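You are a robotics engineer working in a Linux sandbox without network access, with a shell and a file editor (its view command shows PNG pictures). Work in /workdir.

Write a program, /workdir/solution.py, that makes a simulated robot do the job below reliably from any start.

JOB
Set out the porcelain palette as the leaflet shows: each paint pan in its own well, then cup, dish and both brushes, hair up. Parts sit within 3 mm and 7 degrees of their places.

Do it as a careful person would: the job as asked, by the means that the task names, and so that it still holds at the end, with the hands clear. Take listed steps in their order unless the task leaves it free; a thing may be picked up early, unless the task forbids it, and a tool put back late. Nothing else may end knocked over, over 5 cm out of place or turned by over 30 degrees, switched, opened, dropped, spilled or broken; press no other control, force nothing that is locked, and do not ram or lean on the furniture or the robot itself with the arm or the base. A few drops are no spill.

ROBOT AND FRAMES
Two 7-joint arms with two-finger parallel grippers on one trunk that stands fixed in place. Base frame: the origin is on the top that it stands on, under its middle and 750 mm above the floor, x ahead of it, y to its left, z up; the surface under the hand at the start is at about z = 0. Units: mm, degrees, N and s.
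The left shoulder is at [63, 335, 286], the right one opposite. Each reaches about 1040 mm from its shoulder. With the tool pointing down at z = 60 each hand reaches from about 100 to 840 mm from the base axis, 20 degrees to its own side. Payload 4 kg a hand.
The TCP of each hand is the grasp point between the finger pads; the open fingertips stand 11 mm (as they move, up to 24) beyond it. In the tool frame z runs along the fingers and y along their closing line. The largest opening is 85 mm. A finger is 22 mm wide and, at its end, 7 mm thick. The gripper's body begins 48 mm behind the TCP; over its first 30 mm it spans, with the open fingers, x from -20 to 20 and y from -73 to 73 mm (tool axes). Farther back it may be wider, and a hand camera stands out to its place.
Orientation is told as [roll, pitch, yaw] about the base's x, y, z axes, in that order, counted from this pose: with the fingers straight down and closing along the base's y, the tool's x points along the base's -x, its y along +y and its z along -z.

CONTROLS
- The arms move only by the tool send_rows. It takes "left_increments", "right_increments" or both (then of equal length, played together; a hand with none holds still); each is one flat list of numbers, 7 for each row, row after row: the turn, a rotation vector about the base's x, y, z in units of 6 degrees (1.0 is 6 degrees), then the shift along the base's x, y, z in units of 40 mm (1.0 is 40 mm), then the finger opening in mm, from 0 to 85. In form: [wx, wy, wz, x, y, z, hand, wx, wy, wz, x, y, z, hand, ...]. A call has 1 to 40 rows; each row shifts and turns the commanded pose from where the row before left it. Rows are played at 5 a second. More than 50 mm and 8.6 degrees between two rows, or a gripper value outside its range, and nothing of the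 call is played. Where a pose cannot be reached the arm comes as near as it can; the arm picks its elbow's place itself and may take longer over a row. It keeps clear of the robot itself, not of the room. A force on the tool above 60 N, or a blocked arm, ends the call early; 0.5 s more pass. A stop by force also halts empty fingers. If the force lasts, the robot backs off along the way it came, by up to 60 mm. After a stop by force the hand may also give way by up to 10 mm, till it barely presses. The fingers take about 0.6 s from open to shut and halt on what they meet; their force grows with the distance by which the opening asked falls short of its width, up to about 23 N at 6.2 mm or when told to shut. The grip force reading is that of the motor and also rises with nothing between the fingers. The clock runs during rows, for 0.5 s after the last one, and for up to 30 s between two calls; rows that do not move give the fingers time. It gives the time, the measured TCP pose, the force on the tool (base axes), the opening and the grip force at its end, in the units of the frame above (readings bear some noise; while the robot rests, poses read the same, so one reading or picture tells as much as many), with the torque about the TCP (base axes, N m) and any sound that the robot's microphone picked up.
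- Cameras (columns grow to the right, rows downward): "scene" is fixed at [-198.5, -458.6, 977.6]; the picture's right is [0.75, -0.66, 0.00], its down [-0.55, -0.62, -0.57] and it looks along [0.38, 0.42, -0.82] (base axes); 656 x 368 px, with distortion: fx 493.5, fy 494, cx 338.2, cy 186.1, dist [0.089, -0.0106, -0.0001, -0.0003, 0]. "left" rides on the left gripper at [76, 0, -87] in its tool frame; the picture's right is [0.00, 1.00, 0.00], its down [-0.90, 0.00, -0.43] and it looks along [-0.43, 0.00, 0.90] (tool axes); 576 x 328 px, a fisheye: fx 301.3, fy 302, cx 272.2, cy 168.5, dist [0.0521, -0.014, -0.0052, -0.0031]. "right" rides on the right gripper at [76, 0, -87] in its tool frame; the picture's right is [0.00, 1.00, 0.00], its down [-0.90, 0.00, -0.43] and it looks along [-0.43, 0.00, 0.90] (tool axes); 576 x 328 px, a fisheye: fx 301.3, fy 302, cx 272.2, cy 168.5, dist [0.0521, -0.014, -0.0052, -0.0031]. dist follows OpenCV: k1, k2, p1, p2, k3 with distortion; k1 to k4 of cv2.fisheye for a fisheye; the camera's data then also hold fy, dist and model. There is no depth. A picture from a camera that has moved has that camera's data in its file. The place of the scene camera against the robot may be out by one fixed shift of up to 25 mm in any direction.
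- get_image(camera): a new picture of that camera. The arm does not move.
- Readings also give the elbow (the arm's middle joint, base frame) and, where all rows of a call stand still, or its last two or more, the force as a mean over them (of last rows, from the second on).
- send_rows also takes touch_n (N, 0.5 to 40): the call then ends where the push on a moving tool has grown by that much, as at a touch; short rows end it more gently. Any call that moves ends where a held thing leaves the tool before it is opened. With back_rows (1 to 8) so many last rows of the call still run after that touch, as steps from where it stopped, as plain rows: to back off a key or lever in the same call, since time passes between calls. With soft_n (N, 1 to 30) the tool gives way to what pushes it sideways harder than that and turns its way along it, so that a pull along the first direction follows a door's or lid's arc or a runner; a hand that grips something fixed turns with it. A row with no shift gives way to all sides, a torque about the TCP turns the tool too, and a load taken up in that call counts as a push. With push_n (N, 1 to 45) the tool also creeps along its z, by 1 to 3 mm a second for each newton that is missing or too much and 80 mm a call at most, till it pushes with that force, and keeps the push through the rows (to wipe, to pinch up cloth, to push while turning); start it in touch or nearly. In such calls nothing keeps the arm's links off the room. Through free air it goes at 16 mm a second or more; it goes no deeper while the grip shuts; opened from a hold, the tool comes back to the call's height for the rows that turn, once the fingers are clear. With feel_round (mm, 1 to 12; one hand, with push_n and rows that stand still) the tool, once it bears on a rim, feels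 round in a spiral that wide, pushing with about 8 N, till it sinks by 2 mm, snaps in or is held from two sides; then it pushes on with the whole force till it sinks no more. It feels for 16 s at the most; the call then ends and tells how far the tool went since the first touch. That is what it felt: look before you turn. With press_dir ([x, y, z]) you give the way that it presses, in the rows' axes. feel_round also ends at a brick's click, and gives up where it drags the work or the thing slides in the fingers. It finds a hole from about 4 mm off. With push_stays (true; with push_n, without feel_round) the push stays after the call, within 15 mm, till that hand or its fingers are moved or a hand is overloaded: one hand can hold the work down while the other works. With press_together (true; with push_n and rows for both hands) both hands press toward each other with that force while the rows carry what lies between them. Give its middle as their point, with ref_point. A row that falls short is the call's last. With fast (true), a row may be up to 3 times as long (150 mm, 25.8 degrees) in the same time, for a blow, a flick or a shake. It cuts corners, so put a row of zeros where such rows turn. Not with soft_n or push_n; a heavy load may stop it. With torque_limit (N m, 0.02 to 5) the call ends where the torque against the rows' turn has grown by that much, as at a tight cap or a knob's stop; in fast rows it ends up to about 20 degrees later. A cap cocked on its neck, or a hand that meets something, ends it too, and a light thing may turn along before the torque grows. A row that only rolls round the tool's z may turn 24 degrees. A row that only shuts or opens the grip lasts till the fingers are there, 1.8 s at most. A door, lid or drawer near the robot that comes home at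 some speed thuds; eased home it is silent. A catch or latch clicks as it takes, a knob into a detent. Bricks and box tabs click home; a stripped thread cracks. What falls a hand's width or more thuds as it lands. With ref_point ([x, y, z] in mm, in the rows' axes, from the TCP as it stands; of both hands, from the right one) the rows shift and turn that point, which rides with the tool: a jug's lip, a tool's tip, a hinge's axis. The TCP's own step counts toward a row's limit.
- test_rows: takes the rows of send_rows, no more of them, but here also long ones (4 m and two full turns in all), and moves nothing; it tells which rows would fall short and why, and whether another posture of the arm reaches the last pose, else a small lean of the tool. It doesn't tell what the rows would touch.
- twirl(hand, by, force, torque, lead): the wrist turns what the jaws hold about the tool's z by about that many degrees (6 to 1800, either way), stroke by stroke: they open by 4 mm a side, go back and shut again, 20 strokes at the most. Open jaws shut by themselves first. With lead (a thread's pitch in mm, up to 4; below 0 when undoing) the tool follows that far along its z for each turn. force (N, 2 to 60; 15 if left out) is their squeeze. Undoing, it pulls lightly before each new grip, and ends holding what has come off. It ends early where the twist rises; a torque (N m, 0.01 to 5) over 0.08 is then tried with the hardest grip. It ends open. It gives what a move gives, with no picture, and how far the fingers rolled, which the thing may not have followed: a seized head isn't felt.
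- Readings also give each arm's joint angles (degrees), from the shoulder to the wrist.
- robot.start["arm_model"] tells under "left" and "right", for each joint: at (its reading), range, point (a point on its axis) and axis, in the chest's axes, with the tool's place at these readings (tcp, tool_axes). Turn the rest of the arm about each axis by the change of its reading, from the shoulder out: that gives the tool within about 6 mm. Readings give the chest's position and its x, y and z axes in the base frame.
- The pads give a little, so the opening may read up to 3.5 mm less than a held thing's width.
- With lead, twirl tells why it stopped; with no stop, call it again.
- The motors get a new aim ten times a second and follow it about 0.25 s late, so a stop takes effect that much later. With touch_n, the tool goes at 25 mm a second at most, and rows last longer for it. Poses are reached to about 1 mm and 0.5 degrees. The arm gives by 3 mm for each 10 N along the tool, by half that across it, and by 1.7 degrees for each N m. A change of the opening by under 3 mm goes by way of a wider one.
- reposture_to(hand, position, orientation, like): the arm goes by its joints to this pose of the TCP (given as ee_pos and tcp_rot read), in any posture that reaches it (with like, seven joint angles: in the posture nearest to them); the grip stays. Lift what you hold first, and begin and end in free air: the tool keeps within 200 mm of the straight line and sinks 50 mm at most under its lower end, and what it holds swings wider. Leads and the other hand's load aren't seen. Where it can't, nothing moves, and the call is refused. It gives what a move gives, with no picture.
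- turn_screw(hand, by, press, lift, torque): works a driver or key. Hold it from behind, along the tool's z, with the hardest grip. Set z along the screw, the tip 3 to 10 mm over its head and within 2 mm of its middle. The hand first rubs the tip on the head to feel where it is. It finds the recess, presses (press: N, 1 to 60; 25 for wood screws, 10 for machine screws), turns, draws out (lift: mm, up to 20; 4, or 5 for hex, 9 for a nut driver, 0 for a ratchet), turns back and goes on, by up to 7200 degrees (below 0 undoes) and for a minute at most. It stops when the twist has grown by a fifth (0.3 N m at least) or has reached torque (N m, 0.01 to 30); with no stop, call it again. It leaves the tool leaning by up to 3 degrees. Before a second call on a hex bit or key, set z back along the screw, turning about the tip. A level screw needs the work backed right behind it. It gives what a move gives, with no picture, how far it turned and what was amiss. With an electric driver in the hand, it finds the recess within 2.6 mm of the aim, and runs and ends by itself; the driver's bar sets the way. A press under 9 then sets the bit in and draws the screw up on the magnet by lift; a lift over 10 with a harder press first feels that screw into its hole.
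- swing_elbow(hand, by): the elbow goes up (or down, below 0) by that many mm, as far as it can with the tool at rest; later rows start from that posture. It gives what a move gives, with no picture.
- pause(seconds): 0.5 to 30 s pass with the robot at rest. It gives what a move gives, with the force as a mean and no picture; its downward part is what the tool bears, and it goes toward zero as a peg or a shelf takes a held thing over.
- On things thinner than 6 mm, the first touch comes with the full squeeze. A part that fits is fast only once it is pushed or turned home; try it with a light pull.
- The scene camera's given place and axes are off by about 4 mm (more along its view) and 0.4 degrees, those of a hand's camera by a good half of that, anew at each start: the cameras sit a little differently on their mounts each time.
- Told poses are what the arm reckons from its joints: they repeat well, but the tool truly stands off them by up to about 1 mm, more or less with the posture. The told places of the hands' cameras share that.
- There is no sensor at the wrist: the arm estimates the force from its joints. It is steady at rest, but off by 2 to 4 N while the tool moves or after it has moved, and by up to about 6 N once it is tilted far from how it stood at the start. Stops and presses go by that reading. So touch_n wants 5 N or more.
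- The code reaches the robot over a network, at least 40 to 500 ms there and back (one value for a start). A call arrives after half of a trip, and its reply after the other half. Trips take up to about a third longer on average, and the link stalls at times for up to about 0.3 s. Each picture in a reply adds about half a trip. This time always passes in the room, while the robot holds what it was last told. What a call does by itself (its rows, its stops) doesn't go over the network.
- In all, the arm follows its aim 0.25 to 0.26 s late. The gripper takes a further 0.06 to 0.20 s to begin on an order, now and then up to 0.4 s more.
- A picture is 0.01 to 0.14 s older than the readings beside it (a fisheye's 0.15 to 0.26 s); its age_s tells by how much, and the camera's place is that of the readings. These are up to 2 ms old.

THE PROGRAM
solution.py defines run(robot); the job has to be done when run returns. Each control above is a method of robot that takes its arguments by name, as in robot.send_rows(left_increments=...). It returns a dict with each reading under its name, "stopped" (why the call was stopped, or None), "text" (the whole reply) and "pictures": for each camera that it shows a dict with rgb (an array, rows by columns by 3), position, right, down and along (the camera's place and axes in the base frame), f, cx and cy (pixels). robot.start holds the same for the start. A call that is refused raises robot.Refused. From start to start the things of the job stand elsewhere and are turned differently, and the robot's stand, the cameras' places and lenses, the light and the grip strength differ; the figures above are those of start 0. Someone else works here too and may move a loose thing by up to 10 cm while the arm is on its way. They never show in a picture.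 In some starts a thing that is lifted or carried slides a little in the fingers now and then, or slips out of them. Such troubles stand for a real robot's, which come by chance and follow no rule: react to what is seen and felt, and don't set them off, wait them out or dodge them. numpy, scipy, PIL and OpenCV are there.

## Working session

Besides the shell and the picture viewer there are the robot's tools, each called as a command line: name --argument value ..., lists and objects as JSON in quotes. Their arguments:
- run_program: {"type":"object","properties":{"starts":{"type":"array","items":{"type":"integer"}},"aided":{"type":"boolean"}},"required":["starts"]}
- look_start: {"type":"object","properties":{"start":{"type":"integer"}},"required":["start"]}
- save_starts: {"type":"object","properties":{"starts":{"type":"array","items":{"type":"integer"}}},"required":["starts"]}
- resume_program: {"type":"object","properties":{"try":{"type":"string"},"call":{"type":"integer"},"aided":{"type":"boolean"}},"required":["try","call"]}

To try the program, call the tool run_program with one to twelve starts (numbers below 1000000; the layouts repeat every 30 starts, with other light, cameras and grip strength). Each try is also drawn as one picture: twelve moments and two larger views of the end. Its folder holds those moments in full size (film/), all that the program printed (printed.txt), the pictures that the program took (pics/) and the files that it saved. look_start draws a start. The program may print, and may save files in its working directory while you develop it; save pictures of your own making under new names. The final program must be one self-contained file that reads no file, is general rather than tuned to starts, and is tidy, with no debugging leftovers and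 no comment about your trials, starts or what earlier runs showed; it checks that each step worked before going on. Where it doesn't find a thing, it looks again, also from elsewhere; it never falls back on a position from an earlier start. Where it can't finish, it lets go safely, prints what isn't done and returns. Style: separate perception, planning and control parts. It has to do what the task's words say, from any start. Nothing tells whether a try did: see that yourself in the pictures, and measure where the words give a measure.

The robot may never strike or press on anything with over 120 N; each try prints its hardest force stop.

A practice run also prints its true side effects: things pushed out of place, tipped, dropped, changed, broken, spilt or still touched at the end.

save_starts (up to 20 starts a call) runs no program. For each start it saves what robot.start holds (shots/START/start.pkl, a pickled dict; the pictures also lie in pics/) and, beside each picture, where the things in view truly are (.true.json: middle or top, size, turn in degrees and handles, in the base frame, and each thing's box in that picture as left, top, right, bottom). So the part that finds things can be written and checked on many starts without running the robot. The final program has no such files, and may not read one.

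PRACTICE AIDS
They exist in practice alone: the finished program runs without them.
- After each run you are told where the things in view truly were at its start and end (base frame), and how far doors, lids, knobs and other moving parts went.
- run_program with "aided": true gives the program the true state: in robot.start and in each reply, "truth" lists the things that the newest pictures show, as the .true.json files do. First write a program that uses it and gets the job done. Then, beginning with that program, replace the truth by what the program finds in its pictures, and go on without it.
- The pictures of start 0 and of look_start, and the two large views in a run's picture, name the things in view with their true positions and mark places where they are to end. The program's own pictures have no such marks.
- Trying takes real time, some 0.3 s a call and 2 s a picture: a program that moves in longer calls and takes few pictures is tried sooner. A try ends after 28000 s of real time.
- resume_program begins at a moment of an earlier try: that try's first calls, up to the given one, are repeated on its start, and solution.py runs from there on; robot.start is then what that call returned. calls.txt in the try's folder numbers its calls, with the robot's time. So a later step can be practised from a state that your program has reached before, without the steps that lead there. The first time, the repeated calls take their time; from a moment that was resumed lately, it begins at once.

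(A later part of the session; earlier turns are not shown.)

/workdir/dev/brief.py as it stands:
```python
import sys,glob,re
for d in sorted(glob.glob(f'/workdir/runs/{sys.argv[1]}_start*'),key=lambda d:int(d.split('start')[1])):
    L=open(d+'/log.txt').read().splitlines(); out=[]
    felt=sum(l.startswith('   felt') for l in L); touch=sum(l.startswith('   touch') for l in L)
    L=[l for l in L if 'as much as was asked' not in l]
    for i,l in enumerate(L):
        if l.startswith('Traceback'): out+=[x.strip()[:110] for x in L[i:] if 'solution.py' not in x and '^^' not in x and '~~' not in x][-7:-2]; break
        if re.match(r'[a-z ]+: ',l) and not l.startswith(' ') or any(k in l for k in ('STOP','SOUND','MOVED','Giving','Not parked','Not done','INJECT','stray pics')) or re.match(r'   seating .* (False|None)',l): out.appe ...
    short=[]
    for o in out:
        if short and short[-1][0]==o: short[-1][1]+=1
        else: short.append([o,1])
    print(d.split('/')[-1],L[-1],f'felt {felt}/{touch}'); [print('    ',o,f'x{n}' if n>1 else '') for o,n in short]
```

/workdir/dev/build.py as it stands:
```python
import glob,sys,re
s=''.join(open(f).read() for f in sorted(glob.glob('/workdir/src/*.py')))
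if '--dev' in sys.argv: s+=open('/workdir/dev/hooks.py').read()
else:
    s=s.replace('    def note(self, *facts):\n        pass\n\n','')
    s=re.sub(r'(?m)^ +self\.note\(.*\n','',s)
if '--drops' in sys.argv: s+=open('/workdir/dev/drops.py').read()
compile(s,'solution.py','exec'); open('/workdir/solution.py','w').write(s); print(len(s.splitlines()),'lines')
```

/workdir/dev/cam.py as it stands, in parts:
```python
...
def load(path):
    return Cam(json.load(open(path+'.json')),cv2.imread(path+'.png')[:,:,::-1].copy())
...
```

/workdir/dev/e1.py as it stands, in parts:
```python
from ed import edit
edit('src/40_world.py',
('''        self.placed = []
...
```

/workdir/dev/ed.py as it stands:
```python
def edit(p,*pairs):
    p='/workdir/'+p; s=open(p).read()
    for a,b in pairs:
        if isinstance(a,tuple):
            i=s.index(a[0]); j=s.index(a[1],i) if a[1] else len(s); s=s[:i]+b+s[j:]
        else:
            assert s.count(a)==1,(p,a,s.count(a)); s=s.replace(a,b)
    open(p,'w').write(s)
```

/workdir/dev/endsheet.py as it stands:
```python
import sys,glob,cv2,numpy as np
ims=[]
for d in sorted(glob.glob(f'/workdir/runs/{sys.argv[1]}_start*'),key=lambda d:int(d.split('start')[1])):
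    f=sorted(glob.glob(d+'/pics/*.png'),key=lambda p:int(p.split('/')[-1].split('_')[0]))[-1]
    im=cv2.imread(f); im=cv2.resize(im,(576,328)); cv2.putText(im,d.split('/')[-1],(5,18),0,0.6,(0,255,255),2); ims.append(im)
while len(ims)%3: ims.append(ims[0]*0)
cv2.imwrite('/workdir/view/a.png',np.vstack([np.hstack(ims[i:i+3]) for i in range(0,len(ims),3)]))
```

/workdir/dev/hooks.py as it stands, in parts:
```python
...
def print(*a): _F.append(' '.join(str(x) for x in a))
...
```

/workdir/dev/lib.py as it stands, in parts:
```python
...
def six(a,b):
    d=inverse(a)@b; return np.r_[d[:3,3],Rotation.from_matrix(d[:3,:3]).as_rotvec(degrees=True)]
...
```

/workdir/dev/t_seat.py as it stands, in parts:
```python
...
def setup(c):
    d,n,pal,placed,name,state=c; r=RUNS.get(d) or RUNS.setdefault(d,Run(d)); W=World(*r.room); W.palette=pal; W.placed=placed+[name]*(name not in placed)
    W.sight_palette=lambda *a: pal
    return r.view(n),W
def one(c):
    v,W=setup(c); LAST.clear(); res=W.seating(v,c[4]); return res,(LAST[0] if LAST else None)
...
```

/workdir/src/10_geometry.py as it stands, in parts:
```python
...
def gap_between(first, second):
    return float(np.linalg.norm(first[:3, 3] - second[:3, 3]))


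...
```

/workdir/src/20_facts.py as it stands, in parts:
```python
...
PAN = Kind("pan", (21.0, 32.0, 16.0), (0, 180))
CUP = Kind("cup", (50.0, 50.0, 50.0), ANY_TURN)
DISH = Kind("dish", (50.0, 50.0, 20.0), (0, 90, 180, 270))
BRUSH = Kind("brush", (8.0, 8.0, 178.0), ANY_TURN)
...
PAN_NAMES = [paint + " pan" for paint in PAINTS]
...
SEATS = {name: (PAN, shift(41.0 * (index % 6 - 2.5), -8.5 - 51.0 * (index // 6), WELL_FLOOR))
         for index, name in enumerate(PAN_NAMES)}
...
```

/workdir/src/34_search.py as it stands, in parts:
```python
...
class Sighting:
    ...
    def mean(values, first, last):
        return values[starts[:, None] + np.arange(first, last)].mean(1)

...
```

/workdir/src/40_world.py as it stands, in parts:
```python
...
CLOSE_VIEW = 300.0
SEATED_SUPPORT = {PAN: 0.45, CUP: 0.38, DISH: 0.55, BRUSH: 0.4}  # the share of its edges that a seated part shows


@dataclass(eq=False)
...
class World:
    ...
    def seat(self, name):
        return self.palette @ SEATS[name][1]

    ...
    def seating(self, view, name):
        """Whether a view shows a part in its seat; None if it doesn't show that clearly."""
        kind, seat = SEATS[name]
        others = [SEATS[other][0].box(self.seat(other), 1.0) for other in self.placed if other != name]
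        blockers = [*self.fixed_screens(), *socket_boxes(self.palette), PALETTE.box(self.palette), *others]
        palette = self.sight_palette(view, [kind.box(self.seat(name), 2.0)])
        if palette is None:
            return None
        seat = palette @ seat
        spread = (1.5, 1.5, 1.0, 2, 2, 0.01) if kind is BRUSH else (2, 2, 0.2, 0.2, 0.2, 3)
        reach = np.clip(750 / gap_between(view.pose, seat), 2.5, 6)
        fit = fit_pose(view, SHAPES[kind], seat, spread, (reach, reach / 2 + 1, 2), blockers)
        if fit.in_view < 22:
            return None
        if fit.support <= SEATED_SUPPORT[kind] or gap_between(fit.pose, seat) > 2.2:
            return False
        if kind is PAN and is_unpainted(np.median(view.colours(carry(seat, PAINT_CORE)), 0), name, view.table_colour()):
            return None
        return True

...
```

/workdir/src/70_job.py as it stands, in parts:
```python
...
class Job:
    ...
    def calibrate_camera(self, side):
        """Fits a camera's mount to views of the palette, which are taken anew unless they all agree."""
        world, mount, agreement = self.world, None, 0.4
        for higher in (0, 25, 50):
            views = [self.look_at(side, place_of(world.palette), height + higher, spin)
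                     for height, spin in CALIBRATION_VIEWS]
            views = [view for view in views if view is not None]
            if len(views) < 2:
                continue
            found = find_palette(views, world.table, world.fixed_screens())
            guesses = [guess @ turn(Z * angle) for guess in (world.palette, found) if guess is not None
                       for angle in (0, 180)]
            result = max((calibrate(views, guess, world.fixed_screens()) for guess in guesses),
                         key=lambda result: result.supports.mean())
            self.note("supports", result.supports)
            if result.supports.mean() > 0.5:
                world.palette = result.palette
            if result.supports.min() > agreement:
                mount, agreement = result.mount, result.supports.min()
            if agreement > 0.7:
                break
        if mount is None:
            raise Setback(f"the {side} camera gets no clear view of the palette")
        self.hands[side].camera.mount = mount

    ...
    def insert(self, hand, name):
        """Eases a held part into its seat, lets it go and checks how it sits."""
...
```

```bash
cd /workdir && sed -i 's/if agreement > 0.7:/if agreement > 0.65:/' src/70_job.py && cat src/20_facts.py && cat > dev/t_x.py <<'EOF'
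from t_seat import *
import t_seat
C=[c for c in pickle.load(open('/workdir/dev/seat.pkl','rb')) if SEATS[c[4]][0] is PAN and c[5]!='empty']
print(Counter((c[0],c[4]) for c in C if c[5]=='bad'), len(C))
for c in C:
    if c[5]=='bad':
        res,f=one(c); v,W=setup(c); t=[t for t in v.truth if c[4].split()[0] in t['name']]
        if f and f.in_view>=22: print(c[0],c[1],c[4],res,f.agreeing,f.in_view,round(f.support,2),six(W.seat(c[4]),f.pose),round(gap_between(v.pose,f.pose)),t and t[0]['tilt'])
EOF
cd dev && python3 t_x.py
```

```text
# ----------------------------------------------------------------------------
# The things of the job. A part's frame lies in the middle of its underside, z up as it is to
# stand; the palette's frame lies on the table, x along the rows of wells.
# ----------------------------------------------------------------------------


@dataclass(frozen=True)
class Kind:
    name: str
    size: tuple
    same_at: tuple  # turns about z that leave the shape as it was

    def box(self, pose, margin=0.0):
        x, y, z = self.size
        return Box(pose, (-x / 2 - margin, -y / 2 - margin, -margin),
                   (x / 2 + margin, y / 2 + margin, z + margin))


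ANY_TURN = tuple(range(0, 360, 15))
PAN = Kind("pan", (21.0, 32.0, 16.0), (0, 180))
CUP = Kind("cup", (50.0, 50.0, 50.0), ANY_TURN)
DISH = Kind("dish", (50.0, 50.0, 20.0), (0, 90, 180, 270))
BRUSH = Kind("brush", (8.0, 8.0, 178.0), ANY_TURN)
PALETTE = Kind("palette", (260.0, 175.0, 15.5), (0,))
REST = Kind("brush rest", (114.0, 90.0, 22.0), (0, 180))

PALETTE_TOP = PALETTE.size[2]
WELL_FLOOR = 9.5
WELL_PLAY = {PAN: 0.55, CUP: 0.8, DISH: 0.8}
SOCKET_TOP, SOCKET_FLOOR = 46.0, 15.7
SOCKET_RADIUS, HOLE_RADIUS = 9.6, 4.4
SHELL_TOP, PAINT_TOP = 14.0, 15.2
HANDLE_RADIUS, HANDLE_LENGTH, FERRULE_END = 3.7, 124.6, 148.0
AXIS_ON_REST, REST_PLATE, REST_MIDDLE = 20.0, 8.0, 85.0
LEAFLET_WIDTH, LEAFLET_LENGTH, LEAFLET_DEPTH, LEAFLET_SLOPE = 420.0, 305.0, 190.0, 61.5

# The paints in the leaflet's order, each as it looks in the light that gives the table TABLE_RGB.
PAINTS = {
    "yellow": (275, 235, 80), "orange": (219, 140, 88), "red": (229, 64, 63),
    "pink": (240, 143, 182), "purple": (140, 81, 168), "blue": (62, 90, 193),
    "teal": (60, 173, 168), "green": (70, 153, 54), "ochre": (204, 152, 65),
    "brown": (122, 71, 51), "grey": (170, 166, 166), "black": (60, 53, 49),
}
TABLE_RGB, SHELL_RGB, SHADED_SHELL_RGB = (145, 90, 78), (235, 228, 218), (150, 135, 118)
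PAN_NAMES = [paint + " pan" for paint in PAINTS]
COLOURS = {**dict(zip(PAN_NAMES, PAINTS.values())), "cup": (42, 64, 74), "dish": (150, 165, 130),
           "red brush": (185, 50, 48), "black brush": (52, 48, 45)}

# What the leaflet shows: the kind of each part and its seat in the palette, in the order of work.
SEATS = {name: (PAN, shift(41.0 * (index % 6 - 2.5), -8.5 - 51.0 * (index // 6), WELL_FLOOR))
         for index, name in enumerate(PAN_NAMES)}
SEATS["cup"] = (CUP, shift(-92.0, 51.5, WELL_FLOOR))
SEATS["dish"] = (DISH, shift(-18.0, 51.5, WELL_FLOOR))
SEATS["red brush"] = (BRUSH, shift(56.0, 51.5, SOCKET_FLOOR))
SEATS["black brush"] = (BRUSH, shift(100.0, 51.5, SOCKET_FLOOR))
BRUSH_NAMES = ["red brush", "black brush"]
STAGES = (PAN_NAMES, ["cup"], ["dish"], BRUSH_NAMES)


def socket_boxes(palette):
    low, high = (-SOCKET_RADIUS, -SOCKET_RADIUS, 0), (SOCKET_RADIUS, SOCKET_RADIUS, SOCKET_TOP - 0.1)
    return [Box(palette @ shift(*SEATS[name][1][:2, 3]), low, high) for name in BRUSH_NAMES]


def leaflet_box(foot):
    """The leaning sheet and the room behind it; foot is the middle of its lower edge."""
    return Box(foot @ turn(-Y * LEAFLET_SLOPE), (-100, -LEAFLET_WIDTH / 2, -200),
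               (LEAFLET_LENGTH, LEAFLET_WIDTH / 2, 2))


# ----------------------------------------------------------------------------
# The robot
# ----------------------------------------------------------------------------

SIDES = {"left": 1, "right": -1}
SHOULDERS = {side: np.array([60.0, sign * 330.0, 286.0]) for side, sign in SIDES.items()}
UPPER_ARM, FOREARM, WRIST_TO_TCP = 420.8, 314.4, 309.5
COLUMN_RADIUS, POLE_RADIUS = 47.0, 52.0
FINGER_WIDTH, FULL_OPENING = 22.0, 85.0


def fingertip(opening):
    """How far the fingertips stand beyond the TCP."""
    return float(np.interp(opening, (0, 21, 50, 70, 85), (24, 24, 21, 16, 11)))


def finger_boxes(tool, opening):
    """The fingers as a camera sees them, with the shade that lies right beside the pads."""
    tip, gap = fingertip(opening), opening / 2 - 2.0
    boxes = []
    for sign in (1, -1):
        boxes += [Box(tool, (-12, sign * gap, tip - 40), (12, sign * (gap + 11), tip + 1)),
                  Box(tool, (-14, sign * gap, tip - 62), (14, sign * (gap + 24), tip - 22)),
                  Box(tool, (-20, sign * min(gap, 20), -80), (20, sign * 75, tip - 48))]
    return boxes


def fixed_robot_boxes():
    """The arms' columns, and the foot and the bracket of the camera's pole."""
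    level = np.eye(4)
    columns = [Box(level, shoulder * (1, 1, 0), shoulder, COLUMN_RADIUS) for shoulder in SHOULDERS.values()]
    return columns + [Box(level, 0 * Z, 40 * Z, POLE_RADIUS), Box(level, (-115, -32, 50), (58, 32, 120))]


Counter({('013_start45', 'brown pan'): 69, ('017_start93', 'teal pan'): 24, ('017_start93', 'green pan'): 11, ('013_start45', 'pink pan'): 6, ('013_start36', 'yellow pan'): 4, ('013_start36', 'green pan'): 3, ('013_start41', 'blue pan'): 3, ('013_start45', 'ochre pan'): 3, ('013_start33', 'teal pan'): 2, ('013_start36', 'brown pan'): 2, ('013_start41', 'teal pan'): 2, ('013_start45', 'green pan'): 2}) 7563
013_start33 56 teal pan False 20 40 0.5 [ 0.12  3.59 -0.01 -0.02  0.    0.41] 309 0
013_start33 58 teal pan False 12 39 0.31 [ 1.91 -1.22  0.    0.01  0.    0.68] 235 0
013_start36 22 yellow pan False 20 40 0.5 [ 0.77  2.65 -0.01 -0.01  0.    0.61] 307 0
013_start36 24 yellow pan False 24 40 0.6 [ 3.09  1.31 -0.02  0.01  0.03  2.72] 257 0
013_start36 26 yellow pan False 17 40 0.42 [-3.11  1.4  -0.01 -0.   -0.01 -0.2 ] 306 0
013_start36 28 yellow pan False 24 40 0.6 [ 4.11  1.49 -0.02  0.    0.03  2.26] 238 0
013_start36 160 green pan False 9 26 0.35 [ 0.47  0.01 -0.    0.    0.    0.69] 173 0
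013_start36 162 green pan False 12 40 0.3 [-0.02  2.89  0.02  0.01 -0.   -0.14] 242 0
013_start36 164 green pan False 23 40 0.57 [-3.31  0.95 -0.03 -0.    0.   -0.25] 230 0
013_start36 178 brown pan None 19 40 0.47 [ 1.53  1.25 -0.01 -0.    0.    0.22] 308 0
013_start36 180 brown pan False 13 40 0.33 [-0.37  1.78  0.01 -0.01 -0.    0.54] 246 0
013_start41 66 blue pan False 9 26 0.35 [ 1.29  0.01  0.   -0.    0.    0.64] 174 0
013_start41 68 blue pan False 10 40 0.25 [-0.02  2.83 -0.01 -0.01  0.    0.96] 241 0
013_start41 70 blue pan True 40 40 1.0 [ 1.96 -0.97  0.03  0.   -0.01  8.74] 248 0
013_start41 78 teal pan False 26 40 0.65 [ 2.18 -0.68  0.01  0.01  0.01 -0.71] 311 21
013_start41 80 teal pan False 21 40 0.53 [ 2.06 -1.26  0.02  0.01  0.01 -1.28] 244 21
013_start45 42 pink pan True 20 40 0.5 [ 0.77  0.21 -0.   -0.01  0.   -3.43] 314 20
013_start45 44 pink pan False 15 40 0.38 [ 0.33  0.75 -0.   -0.01  0.   -0.3 ] 259 20
013_start45 46 pink pan False 20 40 0.5 [ 2.96  0.13  0.01 -0.    0.01  1.37] 316 20
013_start45 48 pink pan False 18 40 0.45 [ 0.57  1.   -0.   -0.01  0.01 -0.24] 254 20
013_start45 50 pink pan False 20 40 0.5 [-0.18 -3.02 -0.    0.    0.   -2.81] 315 20
013_start45 52 pink pan False 18 40 0.45 [ 0.22 -1.57  0.01 -0.    0.01  0.47] 257 20
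013_start45 78 green pan True 23 40 0.57 [ 0.91 -1.51  0.    0.   -0.   -0.04] 315 26
013_start45 80 green pan False 18 40 0.45 [ 1.12 -1.   -0.    0.01  0.    0.73] 243 26
013_start45 88 ochre pan False 8 32 0.25 [-0.98  0.97 -0.   -0.   -0.    0.9 ] 174 0
013_start45 90 ochre pan False 32 40 0.8 [ 3.57 -4.71 -0.03  0.02  0.02 -1.51] 253 0
013_start45 92 ochre pan False 9 40 0.23 [-0.26 -0.45 -0.    0.    0.    1.56] 243 0
013_start45 108 brown pan True 21 24 0.88 [ 1.15 -0.03 -0.03  0.01  0.05 -1.42] 139 179
013_start45 110 brown pan None 21 32 0.66 [ 0.03 -0.    0.01 -0.    0.   -0.57] 211 180
013_start45 112 brown pan None 20 40 0.5 [ 0.6   0.17  0.   -0.    0.   -0.25] 211 180
013_start45 114 brown pan False 15 40 0.38 [-0.29 -0.25 -0.    0.   -0.    0.33] 238 180
013_start45 116 brown pan False 8 40 0.2 [-1.01  3.99 -0.02 -0.02 -0.    0.37] 291 180
013_start45 126 brown pan False 11 40 0.28 [-0.73  3.47 -0.02 -0.01 -0.    0.53] 375 180
013_start45 128 brown pan False 6 40 0.15 [ 0.16  0.   -0.    0.    0.    0.31] 236 180
013_start45 166 brown pan False 3 40 0.07 [ 0.27 -0.   -0.    0.    0.    0.03] 186 180
013_start45 168 brown pan None 24 40 0.6 [ 0.22 -0.    0.    0.    0.    0.2 ] 312 180
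013_start45 170 brown pan False 17 40 0.42 [-0.26  3.44 -0.01 -0.01 -0.   -0.53] 349 180
013_start45 172 brown pan None 28 28 1.0 [ 0.05  0.22  0.01  0.   -0.   -0.35] 291 180
013_start45 174 brown pan False 11 40 0.28 [ 0.14  2.79 -0.   -0.01  0.    0.25] 248 180
013_start45 200 brown pan False 17 32 0.53 [-2.12 -4.16  0.04  0.   -0.    1.33] 379 180
013_start45 214 brown pan False 15 40 0.38 [ 0.33  2.74 -0.01 -0.01  0.   -0.43] 314 180
013_start45 216 brown pan False 8 40 0.2 [ 0.07  2.14 -0.01 -0.01 -0.   -0.45] 328 180
013_start45 218 brown pan False 12 40 0.3 [ 0.4  -0.    0.    0.    0.   -0.52] 314 180
013_start45 220 brown pan False 6 40 0.15 [ 0.35  0.01 -0.    0.    0.    0.2 ] 230 180
013_start45 222 brown pan False 12 40 0.3 [ 0.1  -0.35 -0.    0.   -0.   -0.03] 313 180
013_start45 226 brown pan False 11 40 0.28 [-0.01  3.37 -0.01 -0.01  0.    0.19] 350 180
013_start45 228 brown pan False 6 40 0.15 [ 0.25 -0.   -0.    0.    0.    0.05] 241 180
013_start45 230 brown pan False 7 40 0.17 [ 0.02  3.61 -0.01 -0.01 -0.   -0.38] 376 180
013_start45 232 brown pan False 7 40 0.17 [ 0.08 -0.76  0.    0.    0.    0.23] 236 180
013_start45 246 brown pan False 16 37 0.43 [ 1.01 -1.28  0.01  0.    0.   -0.85] 225 180
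013_start45 266 brown pan None 24 40 0.6 [ 0.21 -0.    0.01  0.    0.   -0.48] 312 180
013_start45 268 brown pan False 2 27 0.07 [-0.02 -2.2  -0.    0.01  0.   -0.54] 289 180
013_start45 270 brown pan False 18 40 0.45 [ 2.23 -2.91  0.03 -0.    0.01 -0.96] 296 180
013_start45 272 brown pan False 8 29 0.28 [-0.02 -1.99 -0.    0.    0.   -0.47] 302 180
013_start45 274 brown pan False 12 40 0.3 [ 3.89 -1.23 -0.02  0.    0.01  0.18] 268 180
013_start45 276 brown pan False 9 40 0.23 [ 0.22  1.9  -0.01 -0.01  0.    0.35] 253 180
013_start45 320 brown pan False 14 40 0.35 [ 0.64  2.32 -0.01 -0.01  0.   -0.44] 284 180
013_start45 322 brown pan False 6 40 0.15 [ 0.04 -0.   -0.   -0.    0.   -0.29] 232 180
013_start45 334 brown pan False 12 40 0.3 [ 0.41 -0.43 -0.   -0.    0.   -1.18] 313 180
013_start45 336 brown pan False 10 40 0.25 [-0.1   3.64 -0.01 -0.01  0.    0.2 ] 327 180
013_start45 338 brown pan False 12 40 0.3 [ 0.57  0.    0.   -0.    0.    0.21] 315 180
013_start45 340 brown pan False 12 40 0.3 [ 2.44 -0.01 -0.   -0.    0.01 -0.26] 240 180
013_start45 342 brown pan False 12 40 0.3 [-0.02 -0.15 -0.   -0.   -0.    0.14] 316 180
013_start45 346 brown pan False 8 40 0.2 [ 1.36  3.34 -0.02 -0.01  0.    0.16] 349 180
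013_start45 348 brown pan False 12 40 0.3 [-0.34 -0.76  0.   -0.   -0.   -1.58] 250 180
013_start45 378 brown pan False 3 40 0.07 [ 1.21  1.65 -0.01 -0.01  0.   -0.01] 284 180
013_start45 382 brown pan False 5 40 0.12 [-0.03  0.    0.   -0.   -0.   -0.12] 251 180
013_start45 384 brown pan False 6 40 0.15 [ 0.63  2.15 -0.   -0.01  0.    0.17] 281 180
013_start45 386 brown pan False 12 40 0.3 [ 0.47 -0.77  0.01  0.    0.   -1.06] 332 180
013_start45 388 brown pan False 12 40 0.3 [ 2.39 -0.01 -0.   -0.    0.01 -0.19] 240 180
013_start45 394 brown pan False 11 40 0.28 [-0.46 -0.12  0.   -0.   -0.   -0.94] 243 180
013_start45 396 brown pan False 9 40 0.23 [ 0.5  -0.    0.    0.    0.   -0.05] 247 180
013_start45 402 brown pan False 11 40 0.28 [ 3.11  0.02 -0.01  0.    0.01  0.32] 252 180
013_start45 404 brown pan False 1 40 0.03 [-0.01  1.74 -0.01 -0.01  0.    0.48] 265 180
013_start45 406 brown pan False 0 40 0.0 [ 0.    0.05 -0.   -0.   -0.   -0.01] 366 180
013_start45 446 brown pan False 2 25 0.08 [ 1.44  0.01  0.01 -0.    0.    0.37] 259 180
013_start45 448 brown pan None 11 24 0.46 [-0.11 -0.    0.    0.   -0.    0.51] 341 180
013_start45 450 brown pan False 10 40 0.25 [-1.33  3.27 -0.02 -0.01 -0.   -0.06] 376 180
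013_start45 464 brown pan False 11 40 0.28 [ 0.58 -1.19  0.01  0.    0.   -0.68] 285 180
013_start45 480 brown pan False 13 40 0.33 [ 0.12 -3.92  0.04  0.   -0.   -0.59] 320 180
013_start45 492 brown pan False 12 40 0.3 [ 0.47 -4.1   0.04  0.   -0.   -0.05] 321 180
013_start45 504 brown pan False 11 40 0.28 [ 0.38 -4.06  0.04  0.   -0.   -0.21] 321 180
013_start45 512 brown pan False 20 22 0.91 [ 2.91  2.9  -0.01 -0.01  0.01 -0.23] 299 180
013_start45 522 brown pan False 18 40 0.45 [ 0.53 -3.82  0.04  0.01  0.   -1.6 ] 297 180
017_start93 50 teal pan True 31 40 0.78 [ 1.6  -0.83  0.02 -0.    0.01 -0.45] 194 24
017_start93 54 teal pan True 25 40 0.62 [ 0.69 -0.97  0.   -0.    0.01 -0.11] 364 24
017_start93 62 teal pan True 25 40 0.62 [ 0.39 -0.48  0.02 -0.01  0.01  0.08] 201 23
017_start93 62 green pan False 33 40 0.82 [ 2.63 -1.14 -0.01 -0.    0.01 -0.47] 195 15
017_start93 63 teal pan True 25 40 0.62 [ 1.25  0.69  0.01  0.    0.   -0.36] 226 23
017_start93 63 green pan True 28 40 0.7 [ 1.63  0.24  0.02  0.    0.01 -0.61] 209 15
017_start93 64 teal pan True 29 40 0.72 [ 0.32 -0.79  0.02 -0.    0.02  0.7 ] 218 23
017_start93 64 green pan False 38 40 0.95 [ 2.51 -0.75  0.01 -0.    0.01  0.4 ] 210 15
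017_start93 65 teal pan True 25 40 0.62 [ 1.45 -0.38 -0.    0.    0.01  2.65] 206 23
017_start93 65 green pan False 27 40 0.68 [ 2.22 -0.56  0.01  0.01  0.01  0.05] 212 15
017_start93 66 teal pan True 26 40 0.65 [ 1.23  0.67  0.    0.    0.01 -0.32] 226 23
017_start93 66 green pan True 33 40 0.82 [ 2.    0.25  0.03 -0.    0.02 -1.78] 209 15
017_start93 67 teal pan True 33 40 0.82 [ 0.28 -0.74  0.02 -0.    0.02  1.44] 219 23
017_start93 67 green pan False 39 40 0.97 [ 2.43 -0.76  0.02 -0.    0.01  0.61] 211 15
017_start93 68 teal pan True 29 40 0.72 [ 1.34 -0.38 -0.   -0.    0.01  2.3 ] 204 23
017_start93 68 green pan False 28 40 0.7 [ 2.21 -0.57  0.01  0.01  0.01  1.21] 210 15
017_start93 69 teal pan True 24 40 0.6 [ 0.72 -0.64  0.   -0.    0.    0.21] 320 23
017_start93 69 green pan False 40 40 1.0 [ 2.52 -0.74 -0.    0.    0.01 -0.11] 312 15
017_start93 70 teal pan True 27 40 0.68 [ 1.58  0.87 -0.01  0.    0.01 -1.2 ] 261 23
017_start93 70 green pan True 28 40 0.7 [ 0.41  0.63  0.01  0.01  0.01 -0.65] 239 15
017_start93 71 teal pan True 25 40 0.62 [ 0.48 -1.12  0.01  0.01  0.01  1.89] 250 23
017_start93 71 green pan False 35 40 0.88 [ 2.22 -1.25  0.03 -0.    0.02  0.49] 239 15
017_start93 72 teal pan True 24 40 0.6 [ 0.83  0.02  0.    0.    0.   -0.19] 199 23
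017_start93 72 green pan False 27 40 0.68 [ 2.3  -0.29  0.01  0.01  0.01  0.73] 208 15
017_start93 73 teal pan True 25 29 0.86 [ 1.12  0.25 -0.02 -0.01  0.   -0.28] 245 23
017_start93 77 teal pan True 29 40 0.72 [ 0.59 -0.89  0.01 -0.    0.01  0.08] 205 23
017_start93 81 teal pan True 25 40 0.62 [ 0.06 -0.94  0.01  0.    0.01  4.22] 219 23
017_start93 85 teal pan True 22 40 0.55 [ 1.46 -0.56 -0.01 -0.    0.01 -0.15] 237 23
017_start93 86 teal pan False 7 24 0.29 [-0.13  0.59 -0.01  0.   -0.   -0.79] 249 23
017_start93 89 teal pan True 24 40 0.6 [ 1.94 -0.37 -0.02 -0.01  0.01  0.41] 258 23
017_start93 93 teal pan True 27 40 0.68 [ 1.9  -0.15 -0.01 -0.02  0.01  0.34] 288 23
017_start93 96 teal pan False 18 40 0.45 [ 0.35 -1.26  0.01  0.01  0.   -0.31] 259 23
017_start93 102 teal pan False 16 40 0.4 [ 0.52  0.66  0.   -0.01  0.    0.06] 217 23
017_start93 106 teal pan True 25 40 0.62 [ 1.53 -0.58  0.02  0.    0.01 -2.38] 217 23
```

```bash
cd /workdir/dev && cat > t_x.py <<'EOF'
from t_seat import *
def two(c):
    res,f=one(c); v,W=setup(c)
    if not f or f.in_view<22: return None
    return c[4],f.support,gap_between(W.seat(c[4]),f.pose),gap_between(v.pose,f.pose),c[0]
if __name__=='__main__':
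    from multiprocessing import Pool
    C=[c for c in pickle.load(open('/workdir/dev/seat.pkl','rb')) if SEATS[c[4]][0] is PAN and c[5]=='in']
    R=[r for r in Pool(2).map(two,C,20) if r]
    print(Counter(r[4] for r in R))
    for n in PAN_NAMES:
        for lo,hi in ((0,270),(270,400)):
            a=np.array([r[1:3] for r in R if r[0]==n and lo<r[3]<=hi])
            print(n,hi,len(a),'support',np.percentile(a[:,0],(1,5,20,50)),'off',np.percentile(a[:,1],(50,90,95,99)),'clear',round(np.mean((a[:,0]>.75)&(a[:,1]<1.1)),2),'false',round(np.mean((a[:,0]<=.45)|(a[:,1]>1.1)),3))
EOF
time python3 t_x.py
```

```text
Counter({'017_start95': 1159, '013_start45': 769, '013_start36': 742, '013_start33': 459, '015_start78': 315, '015_start73': 304, '017_start97': 296, '017_start91': 276, '013_start41': 274, '017_start96': 241, '015_start72': 240, '017_start94': 238, '017_start93': 212, '015_start75': 193, '015_start92': 189, '015_start82': 180, '015_start80': 164, '015_start81': 162, '015_start76': 147, '015_start74': 144, '015_start77': 142, '015_start79': 140})
yellow pan 270 494 support [0.55 0.63 0.8  0.97] off [0.35 0.71 0.81 1.14] clear 0.86 false 0.014
yellow pan 400 266 support [0.44 0.5  0.55 0.7 ] off [0.42 0.93 1.09 1.64] clear 0.41 false 0.056
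orange pan 270 497 support [0.35 0.55 0.93 1.  ] off [0.4  0.72 0.91 1.76] clear 0.88 false 0.056
orange pan 400 206 support [0.33 0.46 0.67 0.9 ] off [0.54 0.98 1.28 1.8 ] clear 0.61 false 0.117
red pan 270 536 support [0.12 0.23 0.93 1.  ] off [0.36 0.67 1.01 2.39] clear 0.88 false 0.084
red pan 400 305 support [0.15 0.28 0.72 1.  ] off [0.44 1.03 1.96 3.82] clear 0.79 false 0.128
pink pan 270 437 support [0.61 0.7  0.84 0.97] off [0.32 0.6  0.84 1.13] clear 0.9 false 0.014
pink pan 400 304 support [0.5  0.5  0.53 0.65] off [0.47 0.94 1.19 1.71] clear 0.31 false 0.066
purple pan 270 331 support [0.78 0.9  1.   1.  ] off [0.38 0.57 0.63 0.8 ] clear 0.99 false 0.0
purple pan 400 273 support [0.7  0.85 0.97 1.  ] off [0.4  0.64 0.73 0.88] clear 0.97 false 0.004
blue pan 270 282 support [0.85 0.93 1.   1.  ] off [0.4  0.62 0.67 0.97] clear 0.99 false 0.011
blue pan 400 307 support [0.75 0.9  1.   1.  ] off [0.45 0.64 0.73 1.  ] clear 0.98 false 0.003
teal pan 270 282 support [0.77 0.85 1.   1.  ] off [0.38 0.65 0.74 0.91] clear 0.99 false 0.004
teal pan 400 216 support [0.55 0.77 0.93 1.  ] off [0.49 0.96 1.06 1.5 ] clear 0.92 false 0.042
green pan 270 329 support [0.75 0.88 1.   1.  ] off [0.3  0.51 0.57 0.67] clear 0.98 false 0.0
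green pan 400 222 support [0.63 0.75 0.95 1.  ] off [0.34 0.62 0.76 1.18] clear 0.93 false 0.014
ochre pan 270 338 support [0.4  0.7  0.88 1.  ] off [0.37 0.73 0.82 1.03] clear 0.88 false 0.027
ochre pan 400 233 support [0.53 0.61 0.7  0.9 ] off [0.54 1.01 1.1  1.35] clear 0.73 false 0.052
brown pan 270 226 support [0.91 0.95 1.   1.  ] off [0.36 0.58 0.65 0.76] clear 1.0 false 0.0
brown pan 400 186 support [0.67 0.86 1.   1.  ] off [0.42 0.63 0.75 0.97] clear 0.98 false 0.005
grey pan 270 172 support [0.53 0.69 0.8  0.97] off [0.43 0.89 1.09 1.29] clear 0.84 false 0.047
grey pan 400 205 support [0.39 0.5  0.55 0.75] off [0.58 1.19 1.59 3.43] clear 0.43 false 0.122
black pan 270 117 support [0.73 0.81 0.97 1.  ] off [0.36 0.58 0.68 1.05] clear 0.97 false 0.009
black pan 400 222 support [0.56 0.79 0.97 1.  ] off [0.3  0.59 0.8  1.16] clear 0.94 false 0.018
real	1m28.027s
user	2m51.772s
sys	0m1.644s
```

```bash
cd /workdir && python3 - <<'EOF'
import sys; sys.path.insert(0,'/workdir/dev')
from ed import edit
edit('src/40_world.py',('''  # the share of its edges that a seated part shows
''','''  # the share of its edges that a seated part shows
SEATED_WITHIN = {PAN: 1.2, CUP: 2.2, DISH: 2.2, BRUSH: 2.2}  # how far from its seat they may put it
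'''),('gap_between(fit.pose, seat) > 2.2:','gap_between(fit.pose, seat) > SEATED_WITHIN[kind]:'))
EOF
python3 dev/build.py && python3 dev/lint.py; python3 dev/build.py --dev
cat > dev/check.py <<'EOF'
"""usage: check.py RUN ; reads the end truth of each start of that run, if the folder has it"""
import glob,sys
print(glob.glob('/workdir/runs/017_start93/*'))
EOF
python3 dev/check.py; cat runs/017_start93/printed.txt | cut -c1-200 | head
```

```text
2296 lines
undefined set()
2415 lines
['/workdir/runs/017_start93/log.txt', '/workdir/runs/017_start93/film', '/workdir/runs/017_start93/calls.txt', '/workdir/runs/017_start93/solution.py', '/workdir/runs/017_start93/printed.txt', '/workdir/runs/017_start93/pics', '/workdir/runs/017_start93/log.pkl', '/workdir/runs/017_start93/film.png']
```

run_program --starts '[93,96,95,82]' --aided true

```text
start 93: the program ran to its end; ended at 626 s after 389 calls; force stops 0; side effects: none; picture: runs/023_start93/film.png
truly, at the start (base frame, mm): porcelain palette middle [388.0, 62.0, 23.0], turned -91.0 degrees; yellow paint pan middle [264.0, -421.0, 8.0], turned -7.0 degrees; orange paint pan middle [223.0, 62.0, 8.0], turned 54.0 degrees; red paint pan middle [302.0, -147.0, 8.0], turned 118.0 degrees; pink paint pan middle [252.0, 164.0, 8.0], turned -9.0 degrees; purple paint pan middle [138.0, 327.0, 8.0], turned -95.0 degrees; blue paint pan middle [384.0, -198.0, 8.0], turned 154.0 degrees; teal paint pan middle [227.0, -22.0, 8.0], turned -50.0 degrees; green paint pan middle [456.0, -293.0, 8.0], turned 105.0 degrees; ochre paint pan middle [464.0, -125.0, 8.0], turned 108.0 degrees; brown paint pan middle [182.0, -113.0, 8.0], turned -173.0 degrees; grey paint pan middle [412.0, 320.0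, 8.0], turned -68.0 degrees; black paint pan middle [546.0, 248.0, 8.0], turned 31.0 degrees; water cup middle [450.0, 384.0, 25.0], turned -71.0 degrees; mixing dish middle [187.0, 217.0, 10.0], turned -108.0 degrees; red mop brush middle [262.0, -311.0, 20.0], turned -95.0 degrees
truly, at the end (base frame, mm): porcelain palette middle [388.0, 62.0, 23.0], turned -91.0 degrees; yellow paint pan middle [382.0, 164.0, 17.0], turned 88.0 degrees; orange paint pan middle [381.0, 123.0, 17.0], turned 88.0 degrees; red paint pan middle [379.0, 82.0, 17.0], turned 88.0 degrees; pink paint pan middle [379.0, 41.0, 17.0], turned -92.0 degrees; purple paint pan middle [377.0, 0.0, 17.0], turned -91.0 degrees; blue paint pan middle [376.0, -41.0, 17.0], turned 89.0 degrees; teal paint pan middle [331.0, 166.0, 17.0], turned -92.0 degrees; green paint pan middle [330.0, 125.0, 17.0], turned 88.0 degrees; ochre paint pan middle [329.0, 84.0, 17.0], turned 88.0 degrees; brown paint pan middle [328.0, 43.0, 17.0], turned -93.0 degrees; grey paint pan middle [326.0, 2.0, 17.0], turned -92.0 degrees; black paint pan middle [326.0, -39.0, 17.0], turned 88.0 degrees; water cup middle [441.0, 152.0, 35.0], turned -73.0 degrees; mixing dish middle [440.0, 78.0, 20.0], turned -91.0 degrees; red mop brush middle [440.0, 5.0, 105.0], turned -135.0 degrees

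start 96: the program ran to its end; ended at 730 s after 477 calls; force stops 0; side effects: none; picture: runs/023_start96/film.png
truly, at the start (base frame, mm): porcelain palette middle [292.0, 150.0, 23.0], turned -79.0 degrees; yellow paint pan middle [119.0, 26.0, 8.0], turned 112.0 degrees; orange paint pan middle [441.0, 261.0, 8.0], turned 156.0 degrees; red paint pan middle [391.0, -118.0, 8.0], turned -60.0 degrees; pink paint pan middle [446.0, 109.0, 8.0], turned -39.0 degrees; purple paint pan middle [76.0, 418.0, 8.0], turned -13.0 degrees; blue paint pan middle [307.0, -352.0, 8.0], turned -81.0 degrees; teal paint pan middle [438.0, 511.0, 8.0], turned -37.0 degrees; green paint pan middle [432.0, -41.0, 8.0], turned 36.0 degrees; ochre paint pan middle [407.0, -202.0, 8.0], turned 154.0 degrees; brown paint pan middle [216.0, -98.0, 8.0], turned 48.0 degrees; grey paint pan middle [260.0, 386.0, 8.0], turned -78.0 degrees; black paint pan middle [265.0, 453.0, 8.0], turned -52.0 degrees; water cup middle [344.0, 380.0, 25.0], turned 33.0 degrees; mixing dish middle [317.0, 553.0, 10.0], turned 179.0 degrees; red mop brush middle [280.0, -221.0, 20.0], turned -63.0 degrees
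truly, at the end (base frame, mm): porcelain palette middle [292.0, 150.0, 23.0], turned -79.0 degrees; yellow paint pan middle [264.0, 249.0, 17.0], turned 101.0 degrees; orange paint pan middle [272.0, 209.0, 17.0], turned 100.0 degrees; red paint pan middle [279.0, 169.0, 17.0], turned -79.0 degrees; pink paint pan middle [288.0, 128.0, 17.0], turned -79.0 degrees; purple paint pan middle [296.0, 88.0, 17.0], turned 101.0 degrees; blue paint pan middle [303.0, 47.0, 17.0], turned -79.0 degrees; teal paint pan middle [214.0, 239.0, 17.0], turned -79.0 degrees; green paint pan middle [222.0, 199.0, 17.0], turned 101.0 degrees; ochre paint pan middle [229.0, 159.0, 17.0], turned 101.0 degrees; brown paint pan middle [238.0, 119.0, 17.0], turned 101.0 degrees; grey paint pan middle [246.0, 78.0, 17.0], turned -79.0 degrees; black paint pan middle [253.0, 38.0, 17.0], turned -79.0 degrees; water cup middle [326.0, 250.0, 35.0], turned 29.0 degrees; mixing dish middle [340.0, 178.0, 20.0], turned 101.0 degrees; red mop brush middle [353.0, 105.0, 105.0], turned -106.0 degrees

start 95: the program ran to its end; ended at 700 s after 409 calls; force stops 0; side effects: none; picture: runs/023_start95/film.png
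truly, at the start (base frame, mm): porcelain palette middle [370.0, -140.0, 23.0], turned -90.0 degrees; yellow paint pan middle [422.0, -337.0, 8.0], turned 107.0 degrees; orange paint pan middle [434.0, 206.0, 8.0], turned 144.0 degrees; red paint pan middle [541.0, -417.0, 8.0], turned -44.0 degrees; pink paint pan middle [146.0, -98.0, 8.0], turned -129.0 degrees; purple paint pan middle [493.0, 170.0, 8.0], turned -120.0 degrees; blue paint pan middle [490.0, -129.0, 8.0], turned -47.0 degrees; teal paint pan middle [370.0, 207.0, 8.0], turned 44.0 degrees; green paint pan middle [496.0, -247.0, 8.0], turned -172.0 degrees; ochre paint pan middle [172.0, -426.0, 8.0], turned 60.0 degrees; brown paint pan middle [219.0, -263.0, 8.0], turned -144.0 degrees; grey paint pan middle [447.0, 120.0, 8.0], turned 60.0 degrees; black paint pan middle [224.0, 281.0, 8.0], turned 55.0 degrees; water cup middle [136.0, 165.0, 25.0], turned 163.0 degrees; mixing dish middle [226.0, 40.0, 10.0], turned -45.0 degrees; red mop brush middle [331.0, -525.0, 20.0], turned -94.0 degrees
truly, at the end (base frame, mm): porcelain palette middle [370.0, -140.0, 23.0], turned -90.0 degrees; yellow paint pan middle [361.0, -38.0, 17.0], turned 90.0 degrees; orange paint pan middle [361.0, -79.0, 17.0], turned 90.0 degrees; red paint pan middle [361.0, -120.0, 17.0], turned 90.0 degrees; pink paint pan middle [361.0, -161.0, 17.0], turned -90.0 degrees; purple paint pan middle [361.0, -201.0, 17.0], turned -90.0 degrees; blue paint pan middle [361.0, -242.0, 17.0], turned -90.0 degrees; teal paint pan middle [310.0, -38.0, 17.0], turned 90.0 degrees; green paint pan middle [310.0, -79.0, 17.0], turned -90.0 degrees; ochre paint pan middle [310.0, -120.0, 17.0], turned 90.0 degrees; brown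 paint pan middle [310.0, -160.0, 17.0], turned -90.0 degrees; grey paint pan middle [310.0, -201.0, 17.0], turned 90.0 degrees; black paint pan middle [310.0, -243.0, 17.0], turned 90.0 degrees; water cup middle [421.0, -48.0, 35.0], turned 163.0 degrees; mixing dish middle [421.0, -122.0, 20.0], turned -90.0 degrees; red mop brush middle [422.0, -196.0, 105.0], turned -165.0 degrees

start 82: the program ran to its end; ended at 800 s after 470 calls; force stops 0; side effects: none; picture: runs/023_start82/film.png
truly, at the start (base frame, mm): porcelain palette middle [374.0, -15.0, 23.0], turned -96.0 degrees; yellow paint pan middle [462.0, -185.0, 8.0], turned 80.0 degrees; orange paint pan middle [506.0, 21.0, 8.0], turned -20.0 degrees; red paint pan middle [163.0, -18.0, 8.0], turned -164.0 degrees; pink paint pan middle [489.0, 160.0, 8.0], turned 79.0 degrees; purple paint pan middle [383.0, 262.0, 8.0], turned 155.0 degrees; blue paint pan middle [386.0, -217.0, 8.0], turned -63.0 degrees; teal paint pan middle [226.0, 39.0, 8.0], turned -175.0 degrees; green paint pan middle [207.0, -94.0, 8.0], turned -65.0 degrees; ochre paint pan middle [243.0, -255.0, 8.0], turned -131.0 degrees; brown paint pan middle [303.0, -222.0, 8.0], turned -116.0 degrees; grey paint pan middle [375.0, 193.0, 8.0], turned 176.0 degrees; black paint pan middle [527.0, 266.0, 8.0], turned 20.0 degrees; water cup middle [207.0, 128.0, 25.0], turned -158.0 degrees; mixing dish middle [117.0, 189.0, 10.0], turned 126.0 degrees; red mop brush middle [299.0, -411.0, 20.0], turned -56.0 degrees
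truly, at the end (base frame, mm): porcelain palette middle [374.0, -15.0, 23.0], turned -96.0 degrees; yellow paint pan middle [376.0, 88.0, 17.0], turned 84.0 degrees; orange paint pan middle [372.0, 47.0, 17.0], turned -96.0 degrees; red paint pan middle [368.0, 6.0, 17.0], turned -96.0 degrees; pink paint pan middle [363.0, -35.0, 17.0], turned 83.0 degrees; purple paint pan middle [359.0, -76.0, 17.0], turned 83.0 degrees; blue paint pan middle [355.0, -116.0, 17.0], turned -96.0 degrees; teal paint pan middle [326.0, 93.0, 17.0], turned -97.0 degrees; green paint pan middle [321.0, 52.0, 17.0], turned -96.0 degrees; ochre paint pan middle [317.0, 12.0, 17.0], turned -96.0 degrees; brown paint pan middle [312.0, -29.0, 17.0], turned -97.0 degrees; grey paint pan middle [308.0, -70.0, 17.0], turned -95.0 degrees; black paint pan middle [304.0, -111.0, 17.0], turned 84.0 degrees; water cup middle [435.0, 70.0, 35.0], turned -164.0 degrees; mixing dish middle [427.0, -3.0, 20.0], turned 174.0 degrees; red mop brush middle [419.0, -77.0, 105.0], turned -150.0 degrees
```

```bash
cd /workdir && python3 dev/brief.py 023; grep -h supports runs/023*/log.txt; python3 dev/endsheet.py 023
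```

```text
023_start82 END 799.9 16 cpu 40 felt 2/17
     ochre pan: it doesn't go into its seat 
     STOP left 381.1 stopped in row 7 (left hand): the held thing left the tool; the commanded pose is now the measured one [289.8 -92.8  91.8 -20.   -0.6] 0.0 
     ochre pan: it slipped from the fingers 
     stray pics [57, 58, 59] (array([289.19, -93.8 ,  27.26]), 95) share 0.39 true ([290.0, -96.0, 27.0], 90) 
     seating yellow pan False pic 77 24 40 [ 1.77 -0.49  0.19 -0.04 -0.   -1.91] 
     seating teal pan False pic 77 31 40 [ 1.71  0.48  0.26 -0.04 -0.    1.11] 
     seating green pan False pic 77 34 40 [ 1.37  0.72  0.25 -0.04 -0.02 -1.37] 
     black brush: it has shifted in the fingers 
     seating yellow pan None pic 102 18 24 [ 0.25  0.84  0.14 -0.   -0.01  0.46] 
     seating pink pan False pic 102 33 40 [ 0.08  1.39  0.2   0.01 -0.01 -1.49] 
     seating green pan False pic 102 40 40 [ 0.5   1.12  0.2   0.01 -0.02 -0.05] 
     seating ochre pan False pic 102 38 40 [-0.23  1.46  0.14  0.02 -0.02 -1.46] 
     seating black pan None pic 102 12 12 [ 0.1   2.12  0.19  0.   -0.01 -0.39] 
023_start93 END 625.5 16 cpu 33 felt 0/16
     seating cup False pic 90 21 84 [ 0.17 -0.5   0.   -0.03 -0.01  0.  ] 
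023_start95 END 700.2 16 cpu 34 felt 0/16
     seating teal pan False pic 67 33 40 [ 0.33  1.65  0.17  0.02  0.01 -0.24] 
     seating ochre pan False pic 67 29 40 [ 0.28  1.29  0.13  0.02  0.02 -0.51] 
     seating grey pan False pic 67 23 40 [-0.19  1.22  0.09  0.01  0.03  0.98] 
     seating teal pan False pic 73 36 40 [ 0.65  1.48  0.06  0.01 -0.01 -0.56] 
     seating ochre pan False pic 73 25 40 [0.48 1.15 0.09 0.01 0.01 0.09] 
     seating grey pan False pic 73 21 40 [-0.86  0.97  0.05 -0.    0.    0.91] 
     seating teal pan False pic 79 31 40 [ 0.59  1.78  0.07  0.   -0.01 -0.56] 
     seating ochre pan False pic 79 24 40 [ 0.42  1.28  0.08  0.    0.01 -0.05] 
     seating grey pan False pic 79 21 40 [-0.78  1.12  0.04  0.    0.01  0.47] 
     seating blue pan None pic 89 20 20 [-0.5   0.03  0.01  0.04  0.03 -0.12] 
     seating teal pan False pic 89 38 40 [0.4  1.23 0.04 0.05 0.01 0.26] 
     seating grey pan False pic 89 20 40 [ 1.68  1.02 -0.01  0.03  0.04 -1.05] 
023_start96 END 720.7 16 cpu 39 felt 1/16
     seating grey pan False pic 73 27 40 [ 0.79  0.95  0.16 -0.02  0.01  0.6 ] 
     seating grey pan False pic 74 21 40 [ 0.18 -3.1   0.24 -0.02 -0.02 -1.49] 
     seating grey pan False pic 82 33 40 [ 0.71  1.15  0.17 -0.02 -0.    0.6 ] 
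     seating grey pan False pic 83 22 40 [ 0.23  2.    0.11  0.01 -0.02 -0.22] 
     seating cup False pic 82 16 84 [ 0.22  0.48  0.16 -0.03  0.02  0.  ] 
     seating grey pan False pic 91 32 40 [ 0.68  1.01  0.3  -0.01 -0.    0.5 ] 
     seating grey pan False pic 92 17 40 [ 0.09  1.65  0.1   0.   -0.02 -0.96] 
     seating cup False pic 91 16 84 [ 0.07  0.17  0.3  -0.01  0.01  0.  ] 
     seating yellow pan False pic 104 27 40 [ 1.46 -0.44  0.22 -0.02  0.02 -0.23] 
     seating teal pan False pic 104 34 40 [ 1.41  0.05  0.19 -0.01 -0.01  0.53] 
     seating teal pan False pic 105 23 40 [ 0.61  1.26  0.06  0.01 -0.02 -0.96] 
     seating grey pan False pic 104 26 40 [ 1.02  1.16  0.2  -0.02  0.02  0.12] 
     seating grey pan False pic 105 22 40 [ 0.3  -3.03  0.12  0.01 -0.02 -0.45] 
     seating cup False pic 104 17 84 [ 0.18  0.16  0.21 -0.02  0.01  0.  ] 
     seating dish False pic 104 50 92 [ 1.04  0.03  0.16 -0.04 -0.01 -0.47] 
   supports [0.98 0.95 0.97 0.96]
   supports [0.94 0.93 0.87 0.92]
   supports [0.94 0.94 0.94 0.9 ]
   supports [0.94 0.95 0.94 0.99]
   supports [0.89 0.98 0.98 0.97]
   supports [0.91 0.9  0.92 0.92]
   supports [0.99 0.96 0.95 0.93]
   supports [0.94 0.96 0.96 0.98]
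```

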